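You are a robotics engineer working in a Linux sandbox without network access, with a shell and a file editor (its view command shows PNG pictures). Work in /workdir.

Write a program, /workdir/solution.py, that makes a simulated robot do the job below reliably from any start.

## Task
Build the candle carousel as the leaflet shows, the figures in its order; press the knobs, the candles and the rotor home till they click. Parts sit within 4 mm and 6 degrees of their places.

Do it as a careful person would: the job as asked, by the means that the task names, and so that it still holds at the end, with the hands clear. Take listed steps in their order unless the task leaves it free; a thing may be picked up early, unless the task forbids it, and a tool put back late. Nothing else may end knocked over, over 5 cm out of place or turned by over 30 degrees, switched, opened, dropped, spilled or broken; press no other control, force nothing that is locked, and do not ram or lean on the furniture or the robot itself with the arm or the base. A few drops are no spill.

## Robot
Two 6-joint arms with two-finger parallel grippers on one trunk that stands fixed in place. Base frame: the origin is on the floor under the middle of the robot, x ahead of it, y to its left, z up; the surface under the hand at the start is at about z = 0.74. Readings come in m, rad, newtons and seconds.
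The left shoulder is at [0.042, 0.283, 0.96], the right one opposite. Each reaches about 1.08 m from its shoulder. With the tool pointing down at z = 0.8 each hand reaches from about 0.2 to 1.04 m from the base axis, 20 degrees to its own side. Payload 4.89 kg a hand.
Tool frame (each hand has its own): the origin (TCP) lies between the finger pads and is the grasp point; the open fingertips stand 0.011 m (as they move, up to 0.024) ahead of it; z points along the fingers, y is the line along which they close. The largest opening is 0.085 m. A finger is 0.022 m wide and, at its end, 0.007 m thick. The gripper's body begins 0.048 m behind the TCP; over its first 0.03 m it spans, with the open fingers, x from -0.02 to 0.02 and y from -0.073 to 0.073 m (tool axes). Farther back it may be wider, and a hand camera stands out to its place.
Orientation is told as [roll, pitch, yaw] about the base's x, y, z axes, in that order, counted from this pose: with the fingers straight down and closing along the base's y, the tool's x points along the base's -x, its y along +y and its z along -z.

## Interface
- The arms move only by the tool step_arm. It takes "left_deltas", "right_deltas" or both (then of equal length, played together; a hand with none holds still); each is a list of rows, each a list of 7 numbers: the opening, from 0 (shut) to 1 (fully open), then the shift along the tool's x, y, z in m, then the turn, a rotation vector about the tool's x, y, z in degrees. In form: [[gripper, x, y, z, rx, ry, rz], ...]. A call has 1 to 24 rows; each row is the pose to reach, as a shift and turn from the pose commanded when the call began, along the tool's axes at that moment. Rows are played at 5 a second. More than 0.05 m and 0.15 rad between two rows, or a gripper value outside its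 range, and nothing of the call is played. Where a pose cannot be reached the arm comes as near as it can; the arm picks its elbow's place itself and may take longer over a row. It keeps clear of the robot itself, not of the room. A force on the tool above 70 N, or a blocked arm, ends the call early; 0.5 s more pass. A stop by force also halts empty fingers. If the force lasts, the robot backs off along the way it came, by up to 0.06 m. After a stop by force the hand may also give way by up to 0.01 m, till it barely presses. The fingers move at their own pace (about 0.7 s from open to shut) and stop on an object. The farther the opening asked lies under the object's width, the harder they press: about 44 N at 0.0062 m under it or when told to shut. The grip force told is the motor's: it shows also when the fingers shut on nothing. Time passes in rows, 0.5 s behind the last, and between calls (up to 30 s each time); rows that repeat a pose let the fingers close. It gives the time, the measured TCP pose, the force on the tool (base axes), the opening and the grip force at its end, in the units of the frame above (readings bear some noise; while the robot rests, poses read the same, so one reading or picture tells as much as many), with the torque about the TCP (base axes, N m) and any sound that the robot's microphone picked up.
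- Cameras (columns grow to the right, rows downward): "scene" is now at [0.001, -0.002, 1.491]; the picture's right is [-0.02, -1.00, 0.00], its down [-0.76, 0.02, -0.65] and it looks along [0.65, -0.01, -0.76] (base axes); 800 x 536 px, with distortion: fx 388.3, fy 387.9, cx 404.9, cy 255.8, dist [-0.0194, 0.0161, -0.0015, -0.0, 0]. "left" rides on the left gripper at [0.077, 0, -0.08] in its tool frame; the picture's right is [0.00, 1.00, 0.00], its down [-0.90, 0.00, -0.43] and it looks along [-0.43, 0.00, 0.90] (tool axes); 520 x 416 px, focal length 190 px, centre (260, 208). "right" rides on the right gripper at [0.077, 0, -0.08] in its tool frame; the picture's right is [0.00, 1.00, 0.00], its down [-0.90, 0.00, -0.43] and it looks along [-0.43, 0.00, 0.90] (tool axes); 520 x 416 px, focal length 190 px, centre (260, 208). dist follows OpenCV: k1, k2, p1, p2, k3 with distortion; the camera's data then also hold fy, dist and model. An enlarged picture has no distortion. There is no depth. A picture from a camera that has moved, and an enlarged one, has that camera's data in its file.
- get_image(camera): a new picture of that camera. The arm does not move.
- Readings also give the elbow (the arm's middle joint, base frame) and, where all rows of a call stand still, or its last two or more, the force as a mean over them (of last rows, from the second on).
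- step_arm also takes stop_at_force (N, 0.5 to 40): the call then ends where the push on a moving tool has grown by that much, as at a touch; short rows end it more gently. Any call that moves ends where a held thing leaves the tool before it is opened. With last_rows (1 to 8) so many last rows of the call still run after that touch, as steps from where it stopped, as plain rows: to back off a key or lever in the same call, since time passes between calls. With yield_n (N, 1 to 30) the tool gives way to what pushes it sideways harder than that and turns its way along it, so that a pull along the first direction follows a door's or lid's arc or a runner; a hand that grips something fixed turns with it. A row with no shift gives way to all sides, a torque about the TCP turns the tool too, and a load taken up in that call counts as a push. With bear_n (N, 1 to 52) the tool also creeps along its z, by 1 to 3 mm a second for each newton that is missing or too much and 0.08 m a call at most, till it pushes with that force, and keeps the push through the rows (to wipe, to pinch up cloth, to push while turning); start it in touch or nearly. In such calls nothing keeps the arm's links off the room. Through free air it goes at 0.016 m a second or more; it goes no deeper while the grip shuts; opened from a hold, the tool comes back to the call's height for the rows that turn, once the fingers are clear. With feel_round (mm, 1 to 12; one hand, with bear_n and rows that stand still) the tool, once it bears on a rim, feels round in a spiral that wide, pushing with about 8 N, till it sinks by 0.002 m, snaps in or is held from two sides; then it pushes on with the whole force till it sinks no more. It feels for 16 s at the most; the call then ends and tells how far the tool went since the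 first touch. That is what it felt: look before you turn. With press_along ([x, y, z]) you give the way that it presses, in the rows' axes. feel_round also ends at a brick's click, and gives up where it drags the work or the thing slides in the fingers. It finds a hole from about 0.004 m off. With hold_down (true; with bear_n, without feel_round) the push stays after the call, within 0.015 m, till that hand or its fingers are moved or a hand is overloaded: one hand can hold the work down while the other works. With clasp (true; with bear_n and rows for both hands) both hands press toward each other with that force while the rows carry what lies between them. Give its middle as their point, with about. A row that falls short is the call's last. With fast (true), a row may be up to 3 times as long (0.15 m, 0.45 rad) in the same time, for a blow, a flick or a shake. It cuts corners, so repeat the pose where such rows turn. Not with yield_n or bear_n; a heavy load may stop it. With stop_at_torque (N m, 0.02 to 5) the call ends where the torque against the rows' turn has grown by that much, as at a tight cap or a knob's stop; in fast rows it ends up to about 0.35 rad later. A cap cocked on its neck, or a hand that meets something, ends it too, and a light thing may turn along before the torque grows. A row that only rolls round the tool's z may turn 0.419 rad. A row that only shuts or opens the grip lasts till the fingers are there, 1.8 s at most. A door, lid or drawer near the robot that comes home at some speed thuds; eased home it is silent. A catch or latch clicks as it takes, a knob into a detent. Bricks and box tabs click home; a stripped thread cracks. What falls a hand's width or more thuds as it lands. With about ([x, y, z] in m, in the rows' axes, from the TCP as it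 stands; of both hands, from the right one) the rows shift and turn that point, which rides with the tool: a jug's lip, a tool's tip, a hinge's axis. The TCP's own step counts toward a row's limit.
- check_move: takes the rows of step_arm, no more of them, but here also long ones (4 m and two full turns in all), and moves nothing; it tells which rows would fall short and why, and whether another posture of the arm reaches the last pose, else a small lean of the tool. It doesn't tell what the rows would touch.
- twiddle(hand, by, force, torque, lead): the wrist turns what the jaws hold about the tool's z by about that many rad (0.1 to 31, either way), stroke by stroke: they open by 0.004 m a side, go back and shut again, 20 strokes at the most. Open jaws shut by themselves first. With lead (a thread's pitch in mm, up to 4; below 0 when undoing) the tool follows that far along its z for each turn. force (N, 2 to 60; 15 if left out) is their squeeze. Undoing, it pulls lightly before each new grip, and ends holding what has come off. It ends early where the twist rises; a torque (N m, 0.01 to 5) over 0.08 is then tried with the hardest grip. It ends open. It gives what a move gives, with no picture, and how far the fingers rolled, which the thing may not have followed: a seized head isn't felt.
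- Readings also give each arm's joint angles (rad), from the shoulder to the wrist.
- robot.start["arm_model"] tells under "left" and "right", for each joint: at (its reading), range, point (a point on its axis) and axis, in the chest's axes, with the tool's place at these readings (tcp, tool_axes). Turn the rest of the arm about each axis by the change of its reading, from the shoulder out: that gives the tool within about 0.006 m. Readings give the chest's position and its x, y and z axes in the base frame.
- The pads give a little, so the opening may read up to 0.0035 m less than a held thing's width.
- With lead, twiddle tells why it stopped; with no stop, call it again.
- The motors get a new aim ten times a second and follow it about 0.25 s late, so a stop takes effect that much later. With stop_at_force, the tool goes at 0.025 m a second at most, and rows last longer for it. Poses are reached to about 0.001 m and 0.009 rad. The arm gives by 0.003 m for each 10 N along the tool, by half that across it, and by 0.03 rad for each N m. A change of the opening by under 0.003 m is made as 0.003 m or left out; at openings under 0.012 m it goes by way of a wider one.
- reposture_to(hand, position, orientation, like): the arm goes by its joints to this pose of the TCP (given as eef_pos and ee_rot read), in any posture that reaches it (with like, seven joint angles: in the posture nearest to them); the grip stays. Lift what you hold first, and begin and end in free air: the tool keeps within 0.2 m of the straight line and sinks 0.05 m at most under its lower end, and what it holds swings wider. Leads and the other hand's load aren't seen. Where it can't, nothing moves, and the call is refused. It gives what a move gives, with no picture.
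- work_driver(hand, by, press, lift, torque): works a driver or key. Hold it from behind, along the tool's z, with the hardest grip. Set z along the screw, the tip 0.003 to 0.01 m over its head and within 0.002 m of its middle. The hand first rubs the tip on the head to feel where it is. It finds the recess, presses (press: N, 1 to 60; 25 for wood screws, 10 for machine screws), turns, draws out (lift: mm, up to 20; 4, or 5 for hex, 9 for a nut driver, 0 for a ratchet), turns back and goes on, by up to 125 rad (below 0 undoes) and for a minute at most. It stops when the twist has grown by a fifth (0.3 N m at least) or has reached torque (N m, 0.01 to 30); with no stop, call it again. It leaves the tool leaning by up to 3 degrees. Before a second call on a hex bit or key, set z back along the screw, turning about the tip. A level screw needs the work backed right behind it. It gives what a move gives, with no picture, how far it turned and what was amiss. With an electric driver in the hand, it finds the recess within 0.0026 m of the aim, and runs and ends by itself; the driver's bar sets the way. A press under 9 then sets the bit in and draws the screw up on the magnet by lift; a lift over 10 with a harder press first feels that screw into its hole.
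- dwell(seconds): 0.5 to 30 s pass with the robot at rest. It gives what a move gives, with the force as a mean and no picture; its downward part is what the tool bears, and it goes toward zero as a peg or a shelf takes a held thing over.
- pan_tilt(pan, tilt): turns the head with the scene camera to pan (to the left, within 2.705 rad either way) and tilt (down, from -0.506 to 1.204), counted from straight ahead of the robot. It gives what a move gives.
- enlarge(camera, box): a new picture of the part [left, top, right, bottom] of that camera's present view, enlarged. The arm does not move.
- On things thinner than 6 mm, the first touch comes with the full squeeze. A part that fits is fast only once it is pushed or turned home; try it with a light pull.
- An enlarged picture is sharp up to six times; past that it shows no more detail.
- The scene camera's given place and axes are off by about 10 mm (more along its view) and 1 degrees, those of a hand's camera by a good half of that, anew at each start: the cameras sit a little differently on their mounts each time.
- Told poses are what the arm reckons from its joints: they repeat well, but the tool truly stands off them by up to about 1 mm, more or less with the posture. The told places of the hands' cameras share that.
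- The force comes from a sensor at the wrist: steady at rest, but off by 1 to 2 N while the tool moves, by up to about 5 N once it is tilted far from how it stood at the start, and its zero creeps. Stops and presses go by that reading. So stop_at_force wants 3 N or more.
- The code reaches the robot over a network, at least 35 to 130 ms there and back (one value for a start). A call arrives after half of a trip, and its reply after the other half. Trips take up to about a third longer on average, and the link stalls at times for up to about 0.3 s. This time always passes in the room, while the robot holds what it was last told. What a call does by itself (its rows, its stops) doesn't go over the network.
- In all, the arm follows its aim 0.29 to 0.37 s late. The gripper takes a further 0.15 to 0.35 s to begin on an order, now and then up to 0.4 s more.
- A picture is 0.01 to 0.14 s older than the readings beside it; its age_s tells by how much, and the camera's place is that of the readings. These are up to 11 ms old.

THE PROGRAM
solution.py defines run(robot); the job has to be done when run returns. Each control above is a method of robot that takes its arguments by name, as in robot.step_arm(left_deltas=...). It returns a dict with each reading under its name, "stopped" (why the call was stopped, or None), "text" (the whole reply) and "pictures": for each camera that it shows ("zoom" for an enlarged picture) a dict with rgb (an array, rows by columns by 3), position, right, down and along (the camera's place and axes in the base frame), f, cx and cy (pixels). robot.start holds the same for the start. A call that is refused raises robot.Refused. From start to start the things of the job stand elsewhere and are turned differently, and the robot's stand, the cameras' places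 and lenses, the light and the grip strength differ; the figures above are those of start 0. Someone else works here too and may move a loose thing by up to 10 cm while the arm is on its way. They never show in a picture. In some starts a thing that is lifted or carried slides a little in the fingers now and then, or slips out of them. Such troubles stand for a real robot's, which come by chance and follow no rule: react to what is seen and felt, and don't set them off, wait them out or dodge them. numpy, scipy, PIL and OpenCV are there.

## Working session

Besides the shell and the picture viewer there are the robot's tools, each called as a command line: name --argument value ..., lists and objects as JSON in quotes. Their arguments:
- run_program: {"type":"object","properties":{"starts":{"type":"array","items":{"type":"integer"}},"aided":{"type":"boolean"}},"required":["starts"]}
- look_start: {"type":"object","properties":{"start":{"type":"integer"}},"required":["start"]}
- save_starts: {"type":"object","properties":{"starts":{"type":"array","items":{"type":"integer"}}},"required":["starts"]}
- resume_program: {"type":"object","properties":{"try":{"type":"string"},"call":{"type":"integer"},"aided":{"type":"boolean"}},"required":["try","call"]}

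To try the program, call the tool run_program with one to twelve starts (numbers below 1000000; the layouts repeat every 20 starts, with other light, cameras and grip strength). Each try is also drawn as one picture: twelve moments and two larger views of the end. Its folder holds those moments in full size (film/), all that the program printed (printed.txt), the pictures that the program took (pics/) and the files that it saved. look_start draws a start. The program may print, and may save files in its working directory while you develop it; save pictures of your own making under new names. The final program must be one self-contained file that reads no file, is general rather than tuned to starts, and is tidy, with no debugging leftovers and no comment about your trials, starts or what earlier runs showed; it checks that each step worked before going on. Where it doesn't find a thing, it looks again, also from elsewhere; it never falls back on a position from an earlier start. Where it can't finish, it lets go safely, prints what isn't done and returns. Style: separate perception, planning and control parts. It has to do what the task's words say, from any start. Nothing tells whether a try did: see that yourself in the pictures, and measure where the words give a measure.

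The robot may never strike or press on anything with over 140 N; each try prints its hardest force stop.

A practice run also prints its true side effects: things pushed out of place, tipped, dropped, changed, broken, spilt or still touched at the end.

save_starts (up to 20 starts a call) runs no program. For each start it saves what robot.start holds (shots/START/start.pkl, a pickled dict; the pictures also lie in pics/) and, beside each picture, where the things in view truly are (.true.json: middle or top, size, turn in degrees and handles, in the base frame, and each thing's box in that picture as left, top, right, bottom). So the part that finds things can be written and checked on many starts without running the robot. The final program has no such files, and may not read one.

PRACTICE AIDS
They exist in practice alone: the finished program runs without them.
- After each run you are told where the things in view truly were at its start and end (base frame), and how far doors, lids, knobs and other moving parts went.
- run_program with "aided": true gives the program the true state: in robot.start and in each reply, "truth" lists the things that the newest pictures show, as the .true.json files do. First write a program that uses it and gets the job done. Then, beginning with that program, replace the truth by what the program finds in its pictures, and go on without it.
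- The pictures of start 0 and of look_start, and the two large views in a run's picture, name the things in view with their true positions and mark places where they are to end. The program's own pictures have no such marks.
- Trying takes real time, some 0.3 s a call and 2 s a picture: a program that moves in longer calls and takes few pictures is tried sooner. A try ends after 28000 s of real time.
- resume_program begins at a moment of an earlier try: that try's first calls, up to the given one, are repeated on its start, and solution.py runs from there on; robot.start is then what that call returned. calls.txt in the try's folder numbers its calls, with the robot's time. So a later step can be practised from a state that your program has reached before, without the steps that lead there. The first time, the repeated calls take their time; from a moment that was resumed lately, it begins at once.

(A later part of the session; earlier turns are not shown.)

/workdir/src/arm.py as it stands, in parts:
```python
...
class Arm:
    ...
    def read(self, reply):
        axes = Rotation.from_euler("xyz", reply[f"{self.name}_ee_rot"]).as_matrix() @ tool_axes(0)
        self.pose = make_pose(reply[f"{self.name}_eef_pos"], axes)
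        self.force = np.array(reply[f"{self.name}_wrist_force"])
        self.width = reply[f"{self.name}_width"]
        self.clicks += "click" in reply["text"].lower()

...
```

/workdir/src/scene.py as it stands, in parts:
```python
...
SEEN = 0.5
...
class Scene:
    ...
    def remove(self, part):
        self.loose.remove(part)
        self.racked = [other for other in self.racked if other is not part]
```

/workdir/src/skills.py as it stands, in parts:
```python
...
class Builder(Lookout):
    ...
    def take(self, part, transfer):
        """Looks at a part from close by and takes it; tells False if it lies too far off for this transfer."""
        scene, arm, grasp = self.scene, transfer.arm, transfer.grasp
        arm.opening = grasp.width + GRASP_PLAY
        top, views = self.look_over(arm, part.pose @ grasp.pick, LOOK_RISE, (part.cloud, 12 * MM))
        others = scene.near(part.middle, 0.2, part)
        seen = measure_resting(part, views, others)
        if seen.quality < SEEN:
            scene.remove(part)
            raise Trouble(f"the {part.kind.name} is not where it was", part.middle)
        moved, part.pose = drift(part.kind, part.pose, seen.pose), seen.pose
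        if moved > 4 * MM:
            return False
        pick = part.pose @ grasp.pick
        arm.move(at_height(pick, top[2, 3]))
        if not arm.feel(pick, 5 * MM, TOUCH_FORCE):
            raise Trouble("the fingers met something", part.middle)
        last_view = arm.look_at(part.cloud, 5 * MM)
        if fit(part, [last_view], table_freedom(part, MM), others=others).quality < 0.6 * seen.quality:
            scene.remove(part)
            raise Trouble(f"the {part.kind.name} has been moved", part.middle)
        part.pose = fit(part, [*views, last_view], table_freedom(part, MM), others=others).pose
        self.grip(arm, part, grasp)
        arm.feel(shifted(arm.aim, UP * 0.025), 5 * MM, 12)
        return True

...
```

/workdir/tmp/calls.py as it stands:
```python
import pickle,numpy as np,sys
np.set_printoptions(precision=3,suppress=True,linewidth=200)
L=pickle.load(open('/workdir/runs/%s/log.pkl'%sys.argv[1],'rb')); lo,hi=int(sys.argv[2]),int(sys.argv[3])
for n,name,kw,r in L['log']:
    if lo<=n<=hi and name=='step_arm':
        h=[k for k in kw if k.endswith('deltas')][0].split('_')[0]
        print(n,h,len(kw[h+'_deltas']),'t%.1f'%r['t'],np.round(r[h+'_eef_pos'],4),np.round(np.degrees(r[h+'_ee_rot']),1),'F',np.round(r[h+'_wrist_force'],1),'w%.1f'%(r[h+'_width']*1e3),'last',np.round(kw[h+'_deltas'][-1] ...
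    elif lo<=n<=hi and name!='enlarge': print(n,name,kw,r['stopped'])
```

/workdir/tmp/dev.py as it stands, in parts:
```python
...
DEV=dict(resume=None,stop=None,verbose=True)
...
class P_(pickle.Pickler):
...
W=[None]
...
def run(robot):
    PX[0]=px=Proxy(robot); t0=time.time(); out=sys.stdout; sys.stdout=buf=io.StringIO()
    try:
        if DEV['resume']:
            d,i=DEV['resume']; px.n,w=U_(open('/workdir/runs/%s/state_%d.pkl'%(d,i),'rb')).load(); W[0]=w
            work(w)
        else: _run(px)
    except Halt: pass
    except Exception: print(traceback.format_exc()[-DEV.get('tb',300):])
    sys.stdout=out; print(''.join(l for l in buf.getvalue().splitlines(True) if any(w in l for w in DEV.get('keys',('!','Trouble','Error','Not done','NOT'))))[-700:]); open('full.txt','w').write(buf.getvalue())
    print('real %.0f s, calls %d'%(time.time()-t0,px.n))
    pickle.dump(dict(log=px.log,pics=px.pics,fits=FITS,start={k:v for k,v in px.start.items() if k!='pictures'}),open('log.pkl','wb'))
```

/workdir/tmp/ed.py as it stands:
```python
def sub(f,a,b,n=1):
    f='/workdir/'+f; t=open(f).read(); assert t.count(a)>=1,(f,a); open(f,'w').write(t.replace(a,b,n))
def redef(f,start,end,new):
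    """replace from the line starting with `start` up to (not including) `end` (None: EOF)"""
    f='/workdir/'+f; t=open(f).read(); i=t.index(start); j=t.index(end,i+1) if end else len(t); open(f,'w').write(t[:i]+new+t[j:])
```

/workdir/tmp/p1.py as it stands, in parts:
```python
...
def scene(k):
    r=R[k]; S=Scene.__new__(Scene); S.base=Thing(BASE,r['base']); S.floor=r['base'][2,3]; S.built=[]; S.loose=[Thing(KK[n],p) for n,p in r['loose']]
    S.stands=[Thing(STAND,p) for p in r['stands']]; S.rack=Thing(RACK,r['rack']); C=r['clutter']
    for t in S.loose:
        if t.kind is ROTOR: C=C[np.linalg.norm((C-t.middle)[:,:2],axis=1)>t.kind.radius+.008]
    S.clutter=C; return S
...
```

```bash
cd /workdir; grep -v "play 1  True" runs/016_start6/full.txt | cut -c1-150 | sed -n 18,140p
```

```text
[161]   play 7 6 False F [0.2 0.8 2.4] w18.0 err [0.3 0.3 0. ] part [ 0.2 -1.2 44.5]
[170]   fit#9 sharpen base q0.92 [ 0.3 -0.2 -0.4 -0.   0.   0. ]
[170]   fit#10 measure_seated spindle q0.94 [ 0.1  0.3 -0.   0.6 -0.1  0. ]
[170]   fit#11 measure_seated turntable q0.83 [-0.4  0.6  0.6 -0.1  0.1  0.4]
at [-0.   0.2  0.7 -0.1 -0.  -3. ]
[170]  built turntable [-0.   0.2  0. ] lean 0.5
[170] STEP 3 gnome 
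[170]  plan gnome right pick 90/15/0 place 90/15/0 cost 1.0 STAGING
[177]   fit#12 sharpen gnome q0.96 [-0.3 -1.1  1.3  0.   0.   0. ]
[177]   fit#13 measure_resting gnome q0.96 [ 0. -0.  0.  0.  0.  0.]
[180]   fit#14 take gnome q0.96 [ 0.1 -0.1 -0.1  0.   0.   0. ]
[180]   fit#15 take gnome q0.94 [ 0.   0.1 -0.1  0.   0.   0. ]
[182]   fit#16 measure_gripped gnome q0.89 [-0.6 -0.5  0.   0.  -0.  -0. ]
[183]   play 6 12 True F [ 1.  -0.4 -1.6] w23.1 err [-0.4  0.3 -0.3] part [ 432.5 -250.7   27.2]
[186]   fit#17 refined gnome q0.88 [-0.1  0.   0.   0.  -0.  -0. ]
[186]   fit#18 refined gnome q0.88 [-0.1  0.2  0.   0.6 -0.  -0. ]
[187]   play 2  True F [ 0.3 -0.1 -1. ] w23.1 err [-0.5  0.2 -0.3] part [ -19.1 -261.7   31.2]
[188]   play 6 4 True F [ 0.8 -0.2 -0.7] w23.1 err [-0.5  0.2 -0.3] part [ -19.1 -261.7    5.2]
[189]   play 8 4 False F [ 0.5 -0.1 -0.5] w23.1 err [-0.3  0.1  0. ] part [ -18.9 -261.8    1.9]
[192]  plan gnome right pick 60/35/-0 place 58/36/0 cost 0.8 
[196]   fit#19 sharpen gnome q0.97 [ 1.1  0.6 -0.2  0.   0.   0. ]
[196]   fit#20 measure_resting gnome q0.97 [ 0.  0. -0. -0.  0. -0.]
[199]   fit#21 take gnome q0.90 [ 0.1 -0.   0.1  0.   0.   0. ]
[199]   fit#22 take gnome q0.94 [-0. -0.  0.  0.  0.  0.]
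[201]   fit#23 measure_gripped gnome q0.70 [-0.6  0.3  0.   0.1 -0.  -0. ]
[202]   play 5 12 True F [ 1.1 -0.7 -1.6] w23.1 err [ 0.3 -0.2 -0. ] part [ -18.1 -261.2   26.1]
[208]   fit#24 sharpen base q0.90 [-1.  -1.1  1.9 -0.  -0.  -0.2]
[208]   fit#25 measure_seated spindle q0.96 [-0.2  0.2  0.   0.4  0.1  0. ]
[208]   fit#26 measure_seated turntable q0.76 [ 0.3  0.4  0.   1.1 -0.5  0.1]
[210]   fit#27 refined gnome q0.82 [-0.1  0.   0.1 -0.  -0.   0. ]
[210]   fit#28 refined gnome q0.91 [-0.3 -0.3  0.3  0.8 -0.5 -0. ]
[211]   play 5 4 True F [ 1.8 -1.4 -0.3] w23.1 err [ 0.2 -0.1  0.2] part [-19.6 -31.8  61.1]
[212]   play 1 4 True F [ 2.1 -0.9 -0.5] w23.1 err [-0.  -0.4 -0.2] part [-19.8 -31.9  54.9]
[213]   fit#29 measure_seated turntable q0.62 [ 1.5  0.7  0.  -0.4  0.6 -0.8]
[214]   play 6 4 True F [ 1.5 -1.1 -0.1] w23.1 err [0.2 0.  0.2] part [-19.5 -31.3  50. ]
[223]   fit#30 sharpen base q0.83 [ 0.1 -0.  -0.  -0.   0.   0.1]
[223]   fit#31 measure_seated spindle q1.00 [-0.   0.1  0.   1.3 -1.  -0. ]
[223]   fit#32 measure_seated turntable q0.78 [ 0.3  0.3  0.1  0.1 -0.  -1.5]
[223]   fit#33 measure_seated gnome q0.89 [ 0.7  0.5  0.3 -0.6  0.1 -0. ]
at [  0.7  -0.7   1.   -0.1   0.4 -90. ]
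[223]  built gnome [ 0.7 -0.7  0. ] lean 3.4
[223] STEP 4 snowman 
[223]  plan snowman right pick 120/35/0 place -61/33/3 cost 2.7 
[227]   fit#34 sharpen snowman q0.95 [-0.3 -1.4  0.6  0.   0.   0. ]
[227]   fit#35 measure_resting snowman q0.95 [-0. -0.  0. -0. -0.  0.]
[230]   fit#36 take snowman q0.91 [ 0.1 -0.3 -0.1  0.   0.   0. ]
[230]   fit#37 take snowman q0.92 [-0.   0.  -0.1  0.   0.   0. ]
[232]   fit#38 measure_gripped snowman q0.85 [-0.  -1.1 -0.1 -0.1 -0.  -0. ]
[233]   play 6 12 True F [ 1.9 -0.2 -1.9] w24.0 err [-0.1  0.1  0.4] part [ 353.9 -288.5   25.2]
[240]   fit#39 sharpen base q0.93 [-0.1 -0.2 -0.6  0.  -0.  -0.1]
[240]   fit#40 measure_seated spindle q0.92 [-0.   0.  -0.  -0.   0.1  0. ]
[240]   fit#41 measure_seated turntable q0.74 [ 0.1 -0.7 -0.  -1.8 -0.3  0.2]
[242]   fit#42 refined snowman q0.88 [ 0.1  0.  -0.1  0.  -0.   0. ]
[242]   fit#43 refined snowman q0.87 [ 0.1  0.1 -0.2  0.2  0.1  0. ]
[243]   play 5 4 True F [-0.1  0.4 -0.6] w24.0 err [ 0.1  0.  -0.7] part [-17.6  29.6  61.7]
[244]   play 1 4 True F [-0.2  0.  -1. ] w24.0 err [ 0.5 -0.3 -0. ] part [-17.   29.4  56.6]
[245]   fit#44 measure_seated turntable q0.65 [ 0.8 -0.9  0.   0.9  0.  -0.3]
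[246]   play 6 4 True F [-0.6  0.4  1.2] w24.0 err [ 0.1 -0.   0.7] part [-17.1  29.7  52.1]
[255]   fit#45 sharpen base q0.82 [-0.1  0.1  0.   0.  -0.   0. ]
[255]   fit#46 measure_seated spindle q0.84 [-0.1  0.1  0.  -2.1 -2.7 -0.1]
[255]   fit#47 measure_seated turntable q0.66 [ 0.9 -0.8  0.1  0.  -0.3  4.3]
[255]   fit#48 measure_seated snowman q0.94 [-0.7 -0.1  0.8  0.7  1.2  0.1]
at [-0.   0.6  2.   0.3 -1.4 89.8]
[255]  built snowman [-0.   0.6  0. ] lean 3.9
[255] STEP 5 fir 
[255]  plan fir right pick -105/35/0 place 177/30/-0 cost 1.0 
[259]   fit#49 sharpen fir q0.99 [0.2 2.5 2.5 0.  0.  0. ]
[259]   fit#50 measure_resting fir q0.99 [ 0.  0.  0. -0.  0.  0.]
[262]   fit#51 take fir q0.96 [-0.2 -0.3  0.1  0.   0.   0. ]
[262]   fit#52 take fir q0.96 [-0.   0.1  0.1  0.   0.   0. ]
[264]   fit#53 measure_gripped fir q0.84 [ 0.4 -1.2  0.  -0.   0.   0. ]
[265]   play 5 12 True F [-0.8  0.1 -1.9] w23.1 err [0.  0.3 0.2] part [ 139.1 -110.5   26.1]
[273]   fit#54 sharpen base q0.87 [-0.3  0.   0.3 -0.   0.   0. ]
[273]   fit#55 measure_seated spindle q0.88 [-0.1  0.2 -0.   0.2 -0.1  0. ]
[273]   fit#56 measure_seated turntable q0.65 [-0.8  0.3 -0.   0.1  2.4 -1.4]
[275]   fit#57 refined fir q0.39 [-0.   0.1  0.  -0.1  0.  -0. ]
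[275]   fit#58 refined fir q0.51 [-1.5  0.1 -0.2 -0.   0.4 -0. ]
[276]   play 5 4 True F [-0.1  0.3 -1.3] w23.1 err [0.6 0.3 0.1] part [34.6 -3.1 64. ]
[282]   play 1 4 True F [-0.1  0.1 -1.6] w23.1 err [ 0.2  0.2 -0.5] part [34.5 -3.2 57.6]
[283]   fit#59 measure_seated turntable q0.47 [-1.4  0.2 -0.1 -1.3 -0.2 -2. ]
[284]   play 6 4 True F [ 0.8  0.5 -1. ] w23.1 err [0.1 0.4 0.2] part [34.6 -3.  53. ]
[293]   fit#60 sharpen base q0.72 [-0.1  0.1 -0.  -0.   0.   0. ]
[293]   fit#61 measure_seated spindle q0.94 [-0.3 -0.3 -0.  -4.   4.  -0.3]
[293]   fit#62 measure_seated turntable q0.69 [-0.5 -0.   0.1 -0.5 -0.5 -0.2]
[293]   fit#63 measure_seated fir q0.94 [-0.1  0.7  0.3  0.8 -0.5  0. ]
at [   0.8    0.2    1.2    0.8   -0.9 -165.6]
[293]  built fir [0.8 0.2 0. ] lean 4.0
[293] STEP 6 post 
[293]  plan post right pick 51/-0/0 place 46/0/0 cost 0.3 
[298]   fit#64 sharpen post q0.39 [-0.3 -1.3  0.5  0.   0.   0. ]
[298]   fit#65 measure_resting post q0.39 [-0.2 -0.3  0.1 -0.1  0.1  0. ]
Trouble the post is not where it was
ne 2128, in run
    work(w)
    ~~~~^^^
  File "solution.py", line 2036, in work
    recover(worker, trouble)
    ~~~~~~~^^^^^^^^^^^^^^^^^
  File "solution.py", line 2024, in recover
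    raise Trouble("missing " + " ".join(kind.name for kind in worker.scene.wanted))
<run_path>.Trouble: missing post
```

View /workdir/runs/016_start6/film.png

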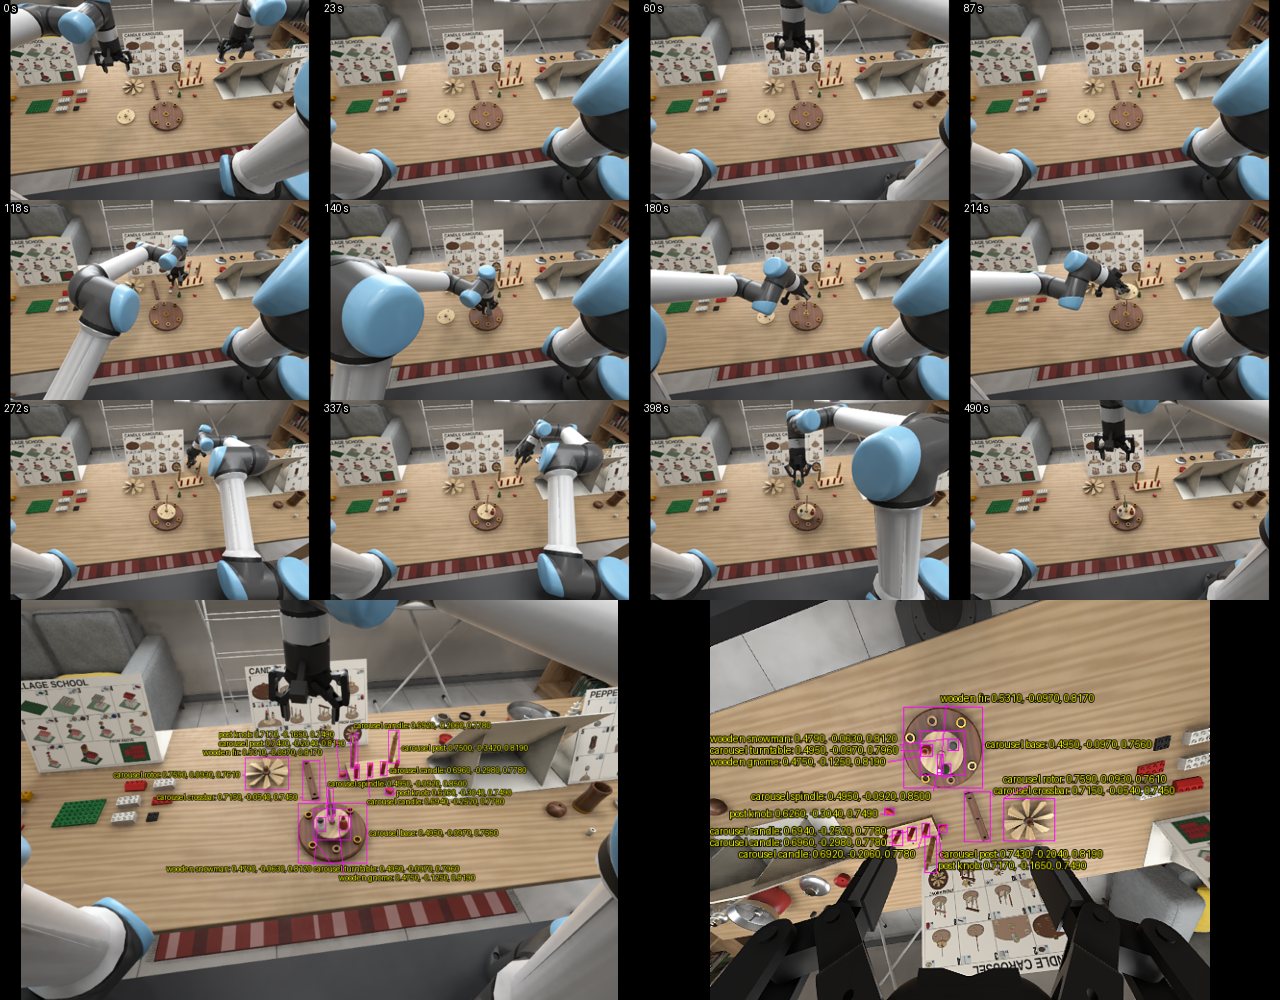

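```bash
cd /workdir; python tmp/calls.py 016_start6 183 298 | grep -v " 1 t" | awk '$3>9' | cut -c1-130; ls runs/016_start6 runs/016_start6/film; cat runs/016_start6/printed.txt | head
```

```text
184 right 24 t281.5 [ 0.48  -0.36   0.935] [ -0.1 -15.   90. ] F [ 1.1 -0.3 -0.6] w23.1 last [ 0.    -0.018  0.451 -0.142 -0.012 -
193 right 13 t296.6 [ 0.505 -0.385  0.829] [  0.1 -35.   60.2] F [ 1.5 -1.1 -0.8] w34.3 last [  0.4     0.016  -0.025  -0.036  12.
198 right 13 t302.5 [ 0.476 -0.367  0.769] [  0.1 -35.   59.7] F [ 1.2 -0.9 -0.7] w34.3 last [ 0.4    0.035 -0.     0.049 -0.01  -
203 right 16 t309.7 [ 0.5   -0.157  0.988] [  0.  -35.3  58. ] F [ 1.3 -0.8 -0.4] w23.1 last [ 0.    -0.27   0.084 -0.047  1.044 -
209 right 11 t314.6 [ 0.471 -0.137  0.843] [  1.  -37.1  57.4] F [ 1.4 -1.  -0.8] w23.1 last [ 0.     0.083 -0.036  0.118 -0.396 -
224 right 23 t334.8 [ 0.799 -0.421  0.83 ] [  0.1 -35.  120.1] F [ 1.4 -0.1 -0.6] w34.0 last [  0.4     0.079  -0.463  -0.009 -35.
229 right 12 t340.5 [ 0.859 -0.386  0.77 ] [  0.1 -35.1 120. ] F [ 1.6 -0.7 -1.2] w34.0 last [0.4   0.034 0.    0.049 0.027 0.004 
234 right 24 t349.7 [ 0.554 -0.16   1.019] [  2.4 -33.5 -13.7] F [ 0.9 -0.4 -1.6] w24.0 last [  0.     -0.413   0.151   0.015  73.
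235 right 12 t352.8 [ 0.442 -0.078  0.989] [  3.8 -32.6 -63.3] F [-0.2  0.2 -0.8] w24.0 last [ 0.     0.124  0.056 -0.044 25.857 -
241 right 11 t357.6 [ 0.472 -0.061  0.844] [  3.  -34.4 -62.9] F [ 0.1  0.2 -0.6] w24.0 last [ 0.     0.079 -0.044  0.123  0.589 -
256 right 19 t377.6 [ 0.604 -0.187  0.827] [   0.   -35.1 -105. ] F [-0.7  0.1 -1. ] w34.3 last [ 0.4   -0.114  0.053  0.141 26.78
261 right 12 t383.5 [ 0.638 -0.195  0.769] [  -0.1  -35.1 -105. ] F [-1.   0.6 -1.1] w34.3 last [ 0.4    0.033  0.     0.047 -0.00
266 right 24 t392.7 [ 0.594 -0.136  0.962] [ -0.3 -32.7  22.1] F [ 1.  -1.1 -0.9] w23.1 last [   0.      -0.06    -0.058   -0.164 
267 right 24 t398.2 [ 0.54  -0.064  0.992] [  0.2 -30.1 177.1] F [ 0.5  0.2 -1.8] w23.1 last [   0.       0.003    0.087   -0.038 
274 right 11 t404.2 [ 0.538 -0.099  0.845] [  0.  -32.3 177.1] F [ 0.   0.5 -1.1] w23.1 last [ 0.     0.073 -0.036  0.127  0.173 -
288 right 14 t421.2 [ 0.543 -0.029  0.877] [ -0.2 -32.5 177.1] F [ 0.4  0.  -1.2] w29.6 last [ 0.354 -0.013 -0.07  -0.021  0.    -
294 right 24 t429.3 [ 0.809 -0.386  0.952] [ 0.1 -0.2 51.5] F [-0.3  0.3 -0.3] w26.9 last [  0.312   0.2     0.272  -0.217  35.256
runs/016_start6:
calls.txt
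film
film.png
full.txt
log.pkl
pics
printed.txt
solution.py
state_2.pkl
state_3.pkl
state_4.pkl
state_5.pkl
state_6.pkl

runs/016_start6/film:
00_0s.png
01_23s.png
02_60s.png
03_87s.png
04_118s.png
05_140s.png
06_180s.png
07_214s.png
08_272s.png
09_337s.png
10_398s.png
11_490s.png
Trouble the post is not where it was
    raise Trouble("missing " + " ".join(kind.name for kind in worker.scene.wanted))
<run_path>.Trouble: missing post

real 286 s, calls 342
```

```bash
cd /workdir; python - <<'EOF'
import cv2,numpy as np,glob
fs=sorted(glob.glob('runs/016_start6/film/*.png'))[7:12]
ims=[cv2.imread(f) for f in fs]; print(ims[0].shape)
h,w=ims[0].shape[:2]
c=[cv2.resize(i[int(.3*h):int(.62*h),int(.45*w):int(.75*w)],None,fx=1.3,fy=1.3) for i in ims]
cv2.imwrite('tmp/a.png',np.hstack(c))
EOF
```

```text
(400, 640, 3)
```

View /workdir/tmp/a.png

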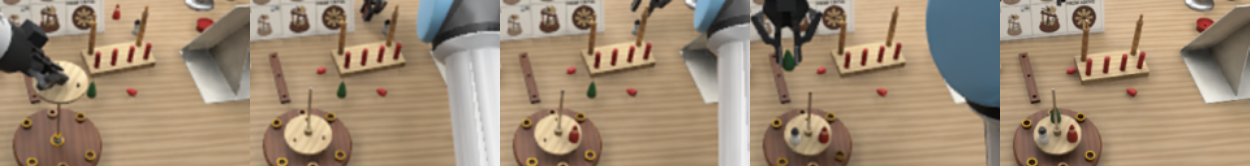

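```bash
cd /workdir; cat tmp/off.py | head -40; cat tmp/tune.py | head -60; cat tmp/t20.py
```

```text
import sys,os; os.environ['OMP_NUM_THREADS']='1'; os.environ['OPENBLAS_NUM_THREADS']='1'
sys.path.insert(0,'src')
from vision import *
import pickle,time
np.set_printoptions(precision=2,suppress=True,linewidth=170)
ST=pickle.load(open('shots/0/start.pkl','rb'))
def tool_of(r,h): return make_pose(r[h+'_eef_pos'],Rotation.from_euler('xyz',r[h+'_ee_rot']).as_matrix()@np.diag([-1.,1,-1]))
CAM={h:Camera(ST['pictures'][h],tool_of(ST,h)) for h in('left','right')}
for h in CAM:
    m=np.load(f'tmp/mount_{h}.npy'); CAM[h].correction=make_pose(m[:3]*MM,turn(m[3:]*DEG))
def load(f):
    L=pickle.load(open(f,'rb')); V=[View(c,CAM[c['hand']],c['w']) for c in L]
    for v,c in zip(V,L): v.tag=c['tag']; v.h=c['hand']
    return V
def overlay(v,things,scale=1,others=(),text=''):
    im=cv2.resize(v.rgb[...,::-1],None,fx=scale,fy=scale,interpolation=cv2.INTER_CUBIC).copy()
    for t in things:
        P,T=v.outline(t.kind,t.pose,others)
        if not len(P): continue
        W=transform(t.pose,P); uv=v.project(W); _,g,c=v.match(W,T@t.pose[:3,:3].T,2)
        for p,ok in zip(uv,(c>.5)&(abs(g)<1.3)): cv2.circle(im,tuple(np.round(((p+.5)*scale-.5)*8).astype(int)),8,(0,255,0) if ok else (255,0,255),-1,cv2.LINE_AA,3)
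    cv2.putText(im,text,(4,16),0,.5,(255,255,0),2)
    return im
def sheet(ims,cols,f='tmp/a.png'):
    while len(ims)%cols: ims.append(ims[0]*0)
    cv2.imwrite(f,np.vstack([np.hstack(ims[i:i+cols]) for i in range(0,len(ims),cols)]))
def vec(T): return np.r_[T[:3,3]*1000,turn_vector(T[:3,:3])/DEG]
def lying(c,yaw,k): 
    R=about_z(yaw)@turn([0,np.pi/2,0]); return make_pose(np.array(c)-R@k.middle,R)
import json,glob
def survey(k):
    st=pickle.load(open(f'shots/{k}/start.pkl','rb'))
    cams={h:Camera(st['pictures'][h],tool_of(st,h)) for h in('left','right')}
    L=pickle.load(open(f'runs/{"009" if k<10 else "010"}_start{k}/log.pkl','rb'))
    return cams,[View(c,cams[c['hand']],c['w']) for c in L]
def truth(k): return json.load(open(f'shots/{k}/pics/000_scene.true.json'))['things']
def rect(v,origin,ex,ey,w,h,px=.001):
    g=np.stack(np.meshgrid(np.arange(w),np.arange(h)),-1)*px
    P=np.array(origin)+g[...,:1]*np.array(ex)+g[...,1:]*np.array(ey); uv=v.project(P)
    im=lookup(v.rgb,uv); im[~v.shows(uv,0)]=0; return im[...,::-1].copy()
from scipy.spatial import cKDTree
def tune(build,p0,groups,sig=1.0,rounds=8,cal=False,posefree=None,reach0=5):
    """groups: list of [views, pose]; build(p)->solids"""
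    names=list(p0); p=np.array([p0[n] for n in names],float); n=len(p)
    mk=lambda p:Kind('x',build(dict(zip(names,p))),[])
    per=12 if cal else 6
    pf=np.array([.005,.005,.0007,.003,.003,.05] if posefree is None else posefree)
    first=[g[1].copy() for g in groups]
    for r in range(rounds):
        K=mk(p); Ks=[mk(p+.04*np.eye(n)[i]) for i in range(n)]
        N=n+per*len(groups); A=np.zeros((N,N)); b=np.zeros(N); hit=tot=0; sq=[]
        A[:n,:n]=np.eye(n)/sig**2; b[:n]=-(p-np.array(list(p0.values())))/sig**2
        for gi,g in enumerate(groups):
            o=n+per*gi; pose=g[1]
            A[o:o+6,o:o+6]+=np.diag(1/pf**2); b[o:o+6]-=np.r_[pose[:3,3]-first[gi][:3,3],turn_vector(pose[:3,:3]@first[gi][:3,:3].T)]/pf**2
            if cal: A[o+6:o+12,o+6:o+12]+=np.eye(6)/.01**2
            for v in g[0]:
                oth=g[2] if len(g)>2 else ()
                P,T=v.outline(K,pose,oth)
                if len(P)<10: continue
                W=transform(pose,P); reach=max(2,reach0*(1-r/(rounds-2)))
                m,gap,c=v.match(W,T@pose[:3,:3].T,reach)
                J=np.zeros((len(P),N)); eye=transform(inverse(pose),v.pose[:3,3]); sp=max(4*v.pixel_size(transform(pose,K.middle)),.6*MM)
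                for i in range(n):
                    Q=np.vstack([s.edges(eye,sp)[0] for s in Ks[i].solids]); d,ix=cKDTree(Q).query(P)
                    D=(Q[ix]-P)*(d<.12*MM)[:,None]; J[:,i]=np.sum(m*(D@pose[:3,:3].T),1)/.04
                rows=np.c_[m,np.cross(W-pose[:3,3],m)]; J[:,o:o+6]=rows
                if cal:
                    ax,lev=v.pose[:3,:3],pose[:3,3]-v.pose[:3,3]
                    J[:,o+6:o+12]=-np.c_[rows[:,:3]@ax,(rows[:,3:]+np.cross(lev,rows[:,:3]))@ax]
                w=c/(1+(gap/(.4*reach))**2)
                A+=J.T*w@J; b+=J.T@(w*gap); hit+=np.sum(c*ramp(abs(gap),1.8,1)); tot+=len(P)
        s=np.linalg.solve(A,b); p=p+s[:n]
        for gi,g in enumerate(groups):
            o=n+per*gi; g[1]=nudged(g[1],s[o:o+6])
            if cal: c=g[0][0].camera; c.correction=c.correction@nudged(np.eye(4),s[o+6:o+12])
    sd=np.sqrt(np.diag(np.linalg.inv(A)))[:n]
    print('quality %.2f'%(hit/tot),' '.join('%s=%.2f(%.2f)'%x for x in zip(names,p,sd)))
    return mk(p)
exec(open('/workdir/tmp/lg.py').read().split("if __name__")[0]); exec(open('tmp/tune.py').read())
LS=[getlog('013_start%d'%k) for k in (0,3,6,9)]
def groups(kind,whos=('take',),minq=.45):
    G=[]
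    for L in LS:
        for i,F in enumerate(L['fits']):
            if F['kind']==kind and F['who'] in whos and F['q']>minq:
                F,V,t,o=getfit(L,i); G.append([V,t.pose,o])
    return G
def show(K,G,n=3,name='a'):
    ims=[overlay(v,[Thing(K,g[1])],1,g[2]) for g in G[:n] for v in g[0][-3:]]; sheet(ims,3,'/workdir/tmp/%s.png'%name)
def prof(p,spec): return [tuple(p[x] if isinstance(x,str) else x for x in e) for e in spec]
which=sys.argv[1:]
if 'bearing' in which:
    G=groups('bearing',('take','measure_built'))
    K=tune(lambda p:[Lathe(prof(p,[('r0',0),('R','z1'),('R','z2'),('rt',18)]),prof(p,[('rt',18),('ri',18)]),(4.0,4,18))],dict(r0=8.7,R=10,z1=1.5,z2=17,rt=8.9,ri=4.7),G,posefree=[.005,.005,.0004,.003,.003,.05]); show(K,G,2,'a')
if 'turntable' in which:
    G=groups('turntable',('take',))
    K=tune(lambda p:[Lathe(prof(p,[('R',0),('R','h1'),('R2','h')]),prof(p,[('R2','h')])),tube(p['ro'],p['ri'],p['h'],p['H']),*(Lathe(prof(p,[('rp','h'),('rp','hp'),('rq','hq')]),prof(p,[('rq','hq')]),at=pl*p['c']/36) for pl in PEG_PLACES)],dict(R=52,h1=5.2,R2=51.2,h=6,ro=8.5,ri=3.9,H=25,rp=2.75,hp=15,rq=2,hq=16,c=36),G,posefree=[.005,.005,.0004,.003,.003,.05]); show(K,G,2,'b')
def generic(kind,G,fixed=(0,),sig=.5):
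    s=kind.solids[0]; P=(s.profile/MM).round(2); R=(s.rims/MM).round(2)
    p0={}
    for k,(r,z) in enumerate(P):
        p0['r%d'%k]=r
        if k not in fixed: p0['z%d'%k]=z
    def build(p):
        pr=[(p['r%d'%k],p.get('z%d'%k,P[k,1])) for k in range(len(P))]
        for k in range(1,len(pr)): pr[k]=(pr[k][0],max(pr[k][1],pr[k-1][1]))
        return [Lathe(pr,[pr[k] for k in range(len(P)) if len(R) and abs(R-P[k]).max(1).min()<1e-3]),*kind.solids[1:]]
    K=tune(build,p0,G,sig=sig,posefree=[.005,.005,.0003,.003,.003,.05]); print([tuple(map(float,x)) for x in (K.solids[0].profile/MM).round(1)]); return K
for k,n in zip((GNOME,SNOWMAN,FIR),'cde'):
    if k.name in which: G=groups(k.name); show(generic(k,G),G,1,n)
```

```bash
cd /workdir; cat > tmp/e.py <<'EOF'
exec(open('/workdir/tmp/ed.py').read())
sub('src/skills.py','''        if seen.quality < SEEN:
            scene.remove(part)
''','''        if seen.quality < SEEN:
''')
sub('src/skills.py','''< 0.6 * seen.quality:
            scene.remove(part)
''','''< 0.6 * seen.quality:
''')
sub('tmp/dev.py',"""    except Exception: print(traceback.format_exc()[-DEV.get('tb',300):])""","""    except Exception:
        print(traceback.format_exc()[-DEV.get('tb',300):]); P_(open('state_err.pkl','wb')).dump((px.n,W[0]))""")
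EOF
python tmp/e.py; ./mk "DEV['resume']=('016_start6',6)"; grep -c . runs/016_start6/calls.txt
```

```text
2108 lines
342
```

resume_program --try "016_start6" --call 293

```text
start 6: the program ran to its end; ended at 432 s after 2 calls; force stops 0; side effects: none; picture: runs/017_start6/film.png
truly, at the start (base frame, m): carousel base middle [0.495, -0.097, 0.756], turned 1.0 degrees; spindle bearing middle [0.674, -0.152, 0.749], turned -130.0 degrees; carousel spindle middle [0.774, -0.296, 0.832], turned 96.0 degrees; carousel turntable middle [0.52, 0.137, 0.752], turned -52.0 degrees; wooden fir middle [0.635, -0.205, 0.766], turned 148.0 degrees; wooden snowman middle [0.853, -0.379, 0.763], turned 61.0 degrees; wooden gnome middle [0.931, -0.341, 0.766], turned -23.0 degrees; carousel post middle [0.766, -0.227, 0.819], turned 96.0 degrees; carousel post middle [0.781, -0.365, 0.819], turned 96.0 degrees; carousel crossbar middle [0.715, -0.054, 0.745], turned 5.0 degrees; post knob middle [0.626, -0.304, 0.749], turned 21.0 degrees; post knob middle [0.717, -0.165, 0.749], turned 109.0 degrees; carousel rotor middle [0.759, 0.093, 0.761], turned 90.0 degrees; carousel candle middle [0.715, -0.233, 0.778], turned 96.0 degrees; carousel candle middle [0.72, -0.279, 0.778], turned 96.0 degrees; carousel candle middle [0.725, -0.324, 0.778], turned 96.0 degrees
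truly, at the end (base frame, m): carousel base middle [0.495, -0.097, 0.756], turned 1.0 degrees; spindle bearing middle [0.492, -0.098, 0.77], turned -127.0 degrees; carousel spindle middle [0.449, -0.119, 0.839], turned 100.0 degrees; carousel turntable middle [0.476, -0.106, 0.795], turned -32.0 degrees; wooden fir middle [0.554, -0.1, 0.779], turned 97.0 degrees; wooden snowman middle [0.418, -0.013, 0.75], turned 117.0 degrees; wooden gnome middle [0.442, -0.2, 0.749], turned -103.0 degrees; carousel post middle [0.766, -0.228, 0.819], turned 96.0 degrees; carousel post middle [0.781, -0.365, 0.819], turned 96.0 degrees; carousel crossbar middle [0.715, -0.054, 0.745], turned 5.0 degrees; post knob middle [0.626, -0.304, 0.749], turned 21.0 degrees; post knob middle [0.717, -0.165, 0.749], turned 109.0 degrees; carousel rotor middle [0.759, 0.093, 0.761], turned 90.0 degrees; carousel candle middle [0.714, -0.233, 0.778], turned 96.0 degrees; carousel candle middle [0.719, -0.279, 0.778], turned 96.0 degrees; carousel candle middle [0.724, -0.325, 0.778], turned 96.0 degrees
Trouble the arm did not arrive
    raise Trouble("the arm did not arrive")
<run_path>.Trouble: the arm did not arrive

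real 5 s, calls 295
```

```bash
cd /workdir; cat runs/017_start6/full.txt | cut -c1-250 | head -12; python tmp/calls.py 017_start6 0 400 | cut -c1-200;  python tmp/calls.py 016_start6 284 296 | cut -c1-200; paste runs/016_start6/calls.txt runs/017_start6/calls.txt | sed -n '125,128p;200,202p;280,296p'
```

```text
[293] STEP 6 post 
[293]  plan post right pick 51/-0/0 place 46/0/0 cost 0.3 
Trouble the arm did not arrive
n.py", line 1813, in look_over
    self.travel(arm, first)
    ~~~~~~~~~~~^^^^^^^^^^^^
  File "solution.py", line 1769, in travel
    arm.move(*route)
    ~~~~~~~~^^^^^^^^
  File "solution.py", line 1706, in move
    raise Trouble("the arm did not arrive")
<run_path>.Trouble: the arm did not arrive
294 right 24 t431.1 [ 0.808 -0.387  0.985] [-0.1 -0.1 51.5] F [ 0.2 -0.2 -1.3] w26.9 last [  0.312   0.2     0.272  -0.217  35.256  18.308 121.681] 
295 right 2 t432.2 [ 0.808 -0.387  0.949] [-0.1 -0.1 51.5] F [-0.2 -0.5 -0.7] w26.4 last [0.312 0.    0.    0.036 0.    0.    0.   ] 
284 right 6 t413.8 [ 0.539 -0.099  0.822] [  0.  -32.3 177.1] F [ 0.8  0.5 -1. ] w23.1 last [0.    0.003 0.    0.004 0.    0.    0.   ] 
285 right 1 t414.7 [ 0.539 -0.099  0.821] [  0.  -32.3 177.1] F [ 0.4  0.5 -0.9] w23.1 last [ 0. -0. -0. -0.  0.  0.  0.] 
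286 right 1 t416.1 [ 0.539 -0.099  0.821] [  0.  -32.3 177.1] F [ 0.4  0.4 -1.8] w29.6 last [0.354 0.    0.    0.    0.    0.    0.   ] 
287 right 4 t417.6 [ 0.539 -0.099  0.852] [  0.  -32.3 177.1] F [-0.2  0.  -1.7] w29.6 last [ 0.354 -0.016 -0.    -0.025  0.     0.     0.   ] 
288 right 14 t421.2 [ 0.543 -0.029  0.877] [ -0.2 -32.5 177.1] F [ 0.4  0.  -1.2] w29.6 last [ 0.354 -0.013 -0.07  -0.021  0.    -0.     0.   ] 
291 right 3 t422.6 [ 0.539 -0.099  0.877] [ -0.2 -32.4 177.1] F [ 0.7  0.8 -1.6] w29.6 last [ 0.354 -0.     0.07  -0.    -0.004  0.026 -0.01 ] 
294 right 24 t429.3 [ 0.809 -0.386  0.952] [ 0.1 -0.2 51.5] F [-0.3  0.3 -0.3] w26.9 last [  0.312   0.2     0.272  -0.217  35.256  18.308 121.681] 
295 right 2 t430.4 [ 0.809 -0.386  0.916] [ 0.1 -0.2 51.5] F [-0.6 -0.3 -0.8] w26.9 last [0.312 0.    0.    0.036 0.    0.    0.   ] 
125 191.7 s enlarge	125 191.7 s enlarge
126 191.7 s enlarge	126 191.7 s enlarge
127 196.3 s step_arm	127 196.3 s step_arm
128 196.3 s enlarge	128 196.3 s enlarge
200 303.9 s step_arm	200 305.3 s step_arm
201 303.9 s enlarge	201 305.4 s enlarge
202 305.7 s step_arm	202 307.1 s step_arm
280 409.9 s step_arm	280 412.4 s step_arm
281 410.9 s step_arm	281 413.3 s step_arm
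282 411.8 s step_arm	282 414.4 s step_arm
283 411.9 s enlarge	283 414.4 s enlarge
284 413.8 s step_arm	284 416.1 s step_arm
285 414.7 s step_arm	285 417.0 s step_arm
286 416.1 s step_arm	286 418.3 s step_arm
287 417.6 s step_arm	287 419.9 s step_arm
288 421.2 s step_arm	288 423.5 s step_arm
289 421.3 s enlarge	289 423.5 s enlarge
290 421.3 s enlarge	290 423.6 s enlarge
291 422.6 s step_arm	291 424.9 s step_arm
292 422.7 s enlarge	292 425.0 s enlarge
293 422.7 s enlarge	293 425.0 s enlarge
294 429.3 s step_arm	294 431.1 s step_arm
295 430.4 s step_arm	295 432.2 s step_arm
296 430.4 s enlarge	
```

View /workdir/runs/017_start6/film.png

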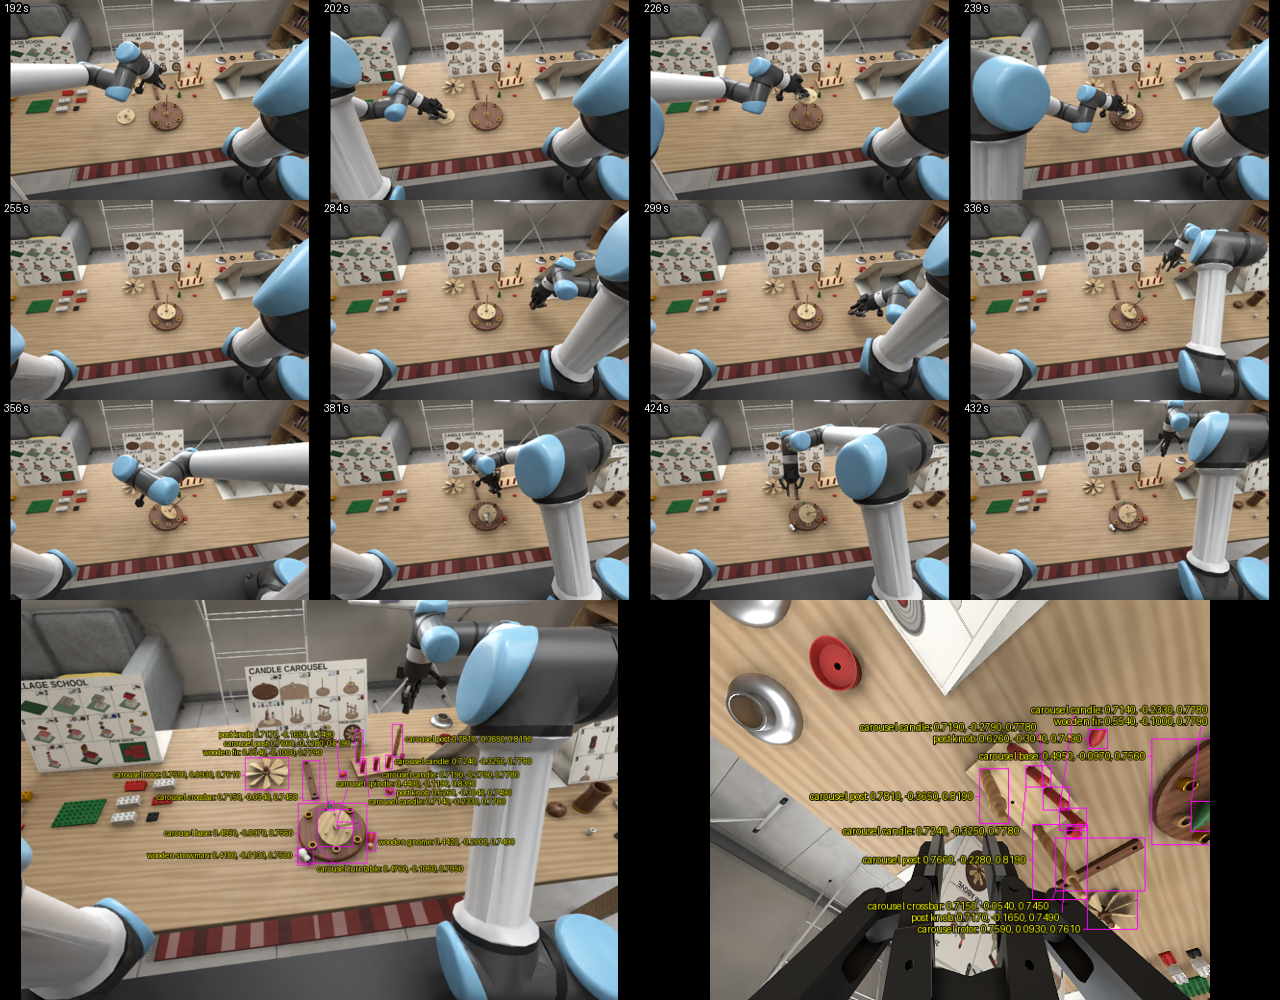

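```bash
cd /workdir; python tmp/calls.py 016_start6 295 300 | cut -c1-150; python tmp/lg.py 016_start6 65
```

```text
295 right 2 t430.4 [ 0.809 -0.386  0.916] [ 0.1 -0.2 51.5] F [-0.6 -0.3 -0.8] w26.9 last [0.312 0.    0.    0.036 0.    0.    0.   ] 
297 right 3 t431.8 [ 0.755 -0.342  0.917] [ 0.  -0.3 51.5] F [ 1.3 -0.6  1.6] w26.9 last [ 0.312 -0.     0.07  -0.     0.029  0.057  0.026] 
299 right 5 t433.6 [ 0.755 -0.342  0.956] [ 0.1 -0.2 51.5] F [ 0.  -0.5 -1.1] w26.9 last [ 0.312 -0.     0.    -0.04   0.     0.     0.   ] 
300 right 2 t434.8 [ 0.755 -0.342  0.956] [ 0.1 -0.2 51.5] F [ 0.3 -0.3 -1.8] w26.9 last [0.312 0.    0.    0.    0.    0.    0.   ] 
```

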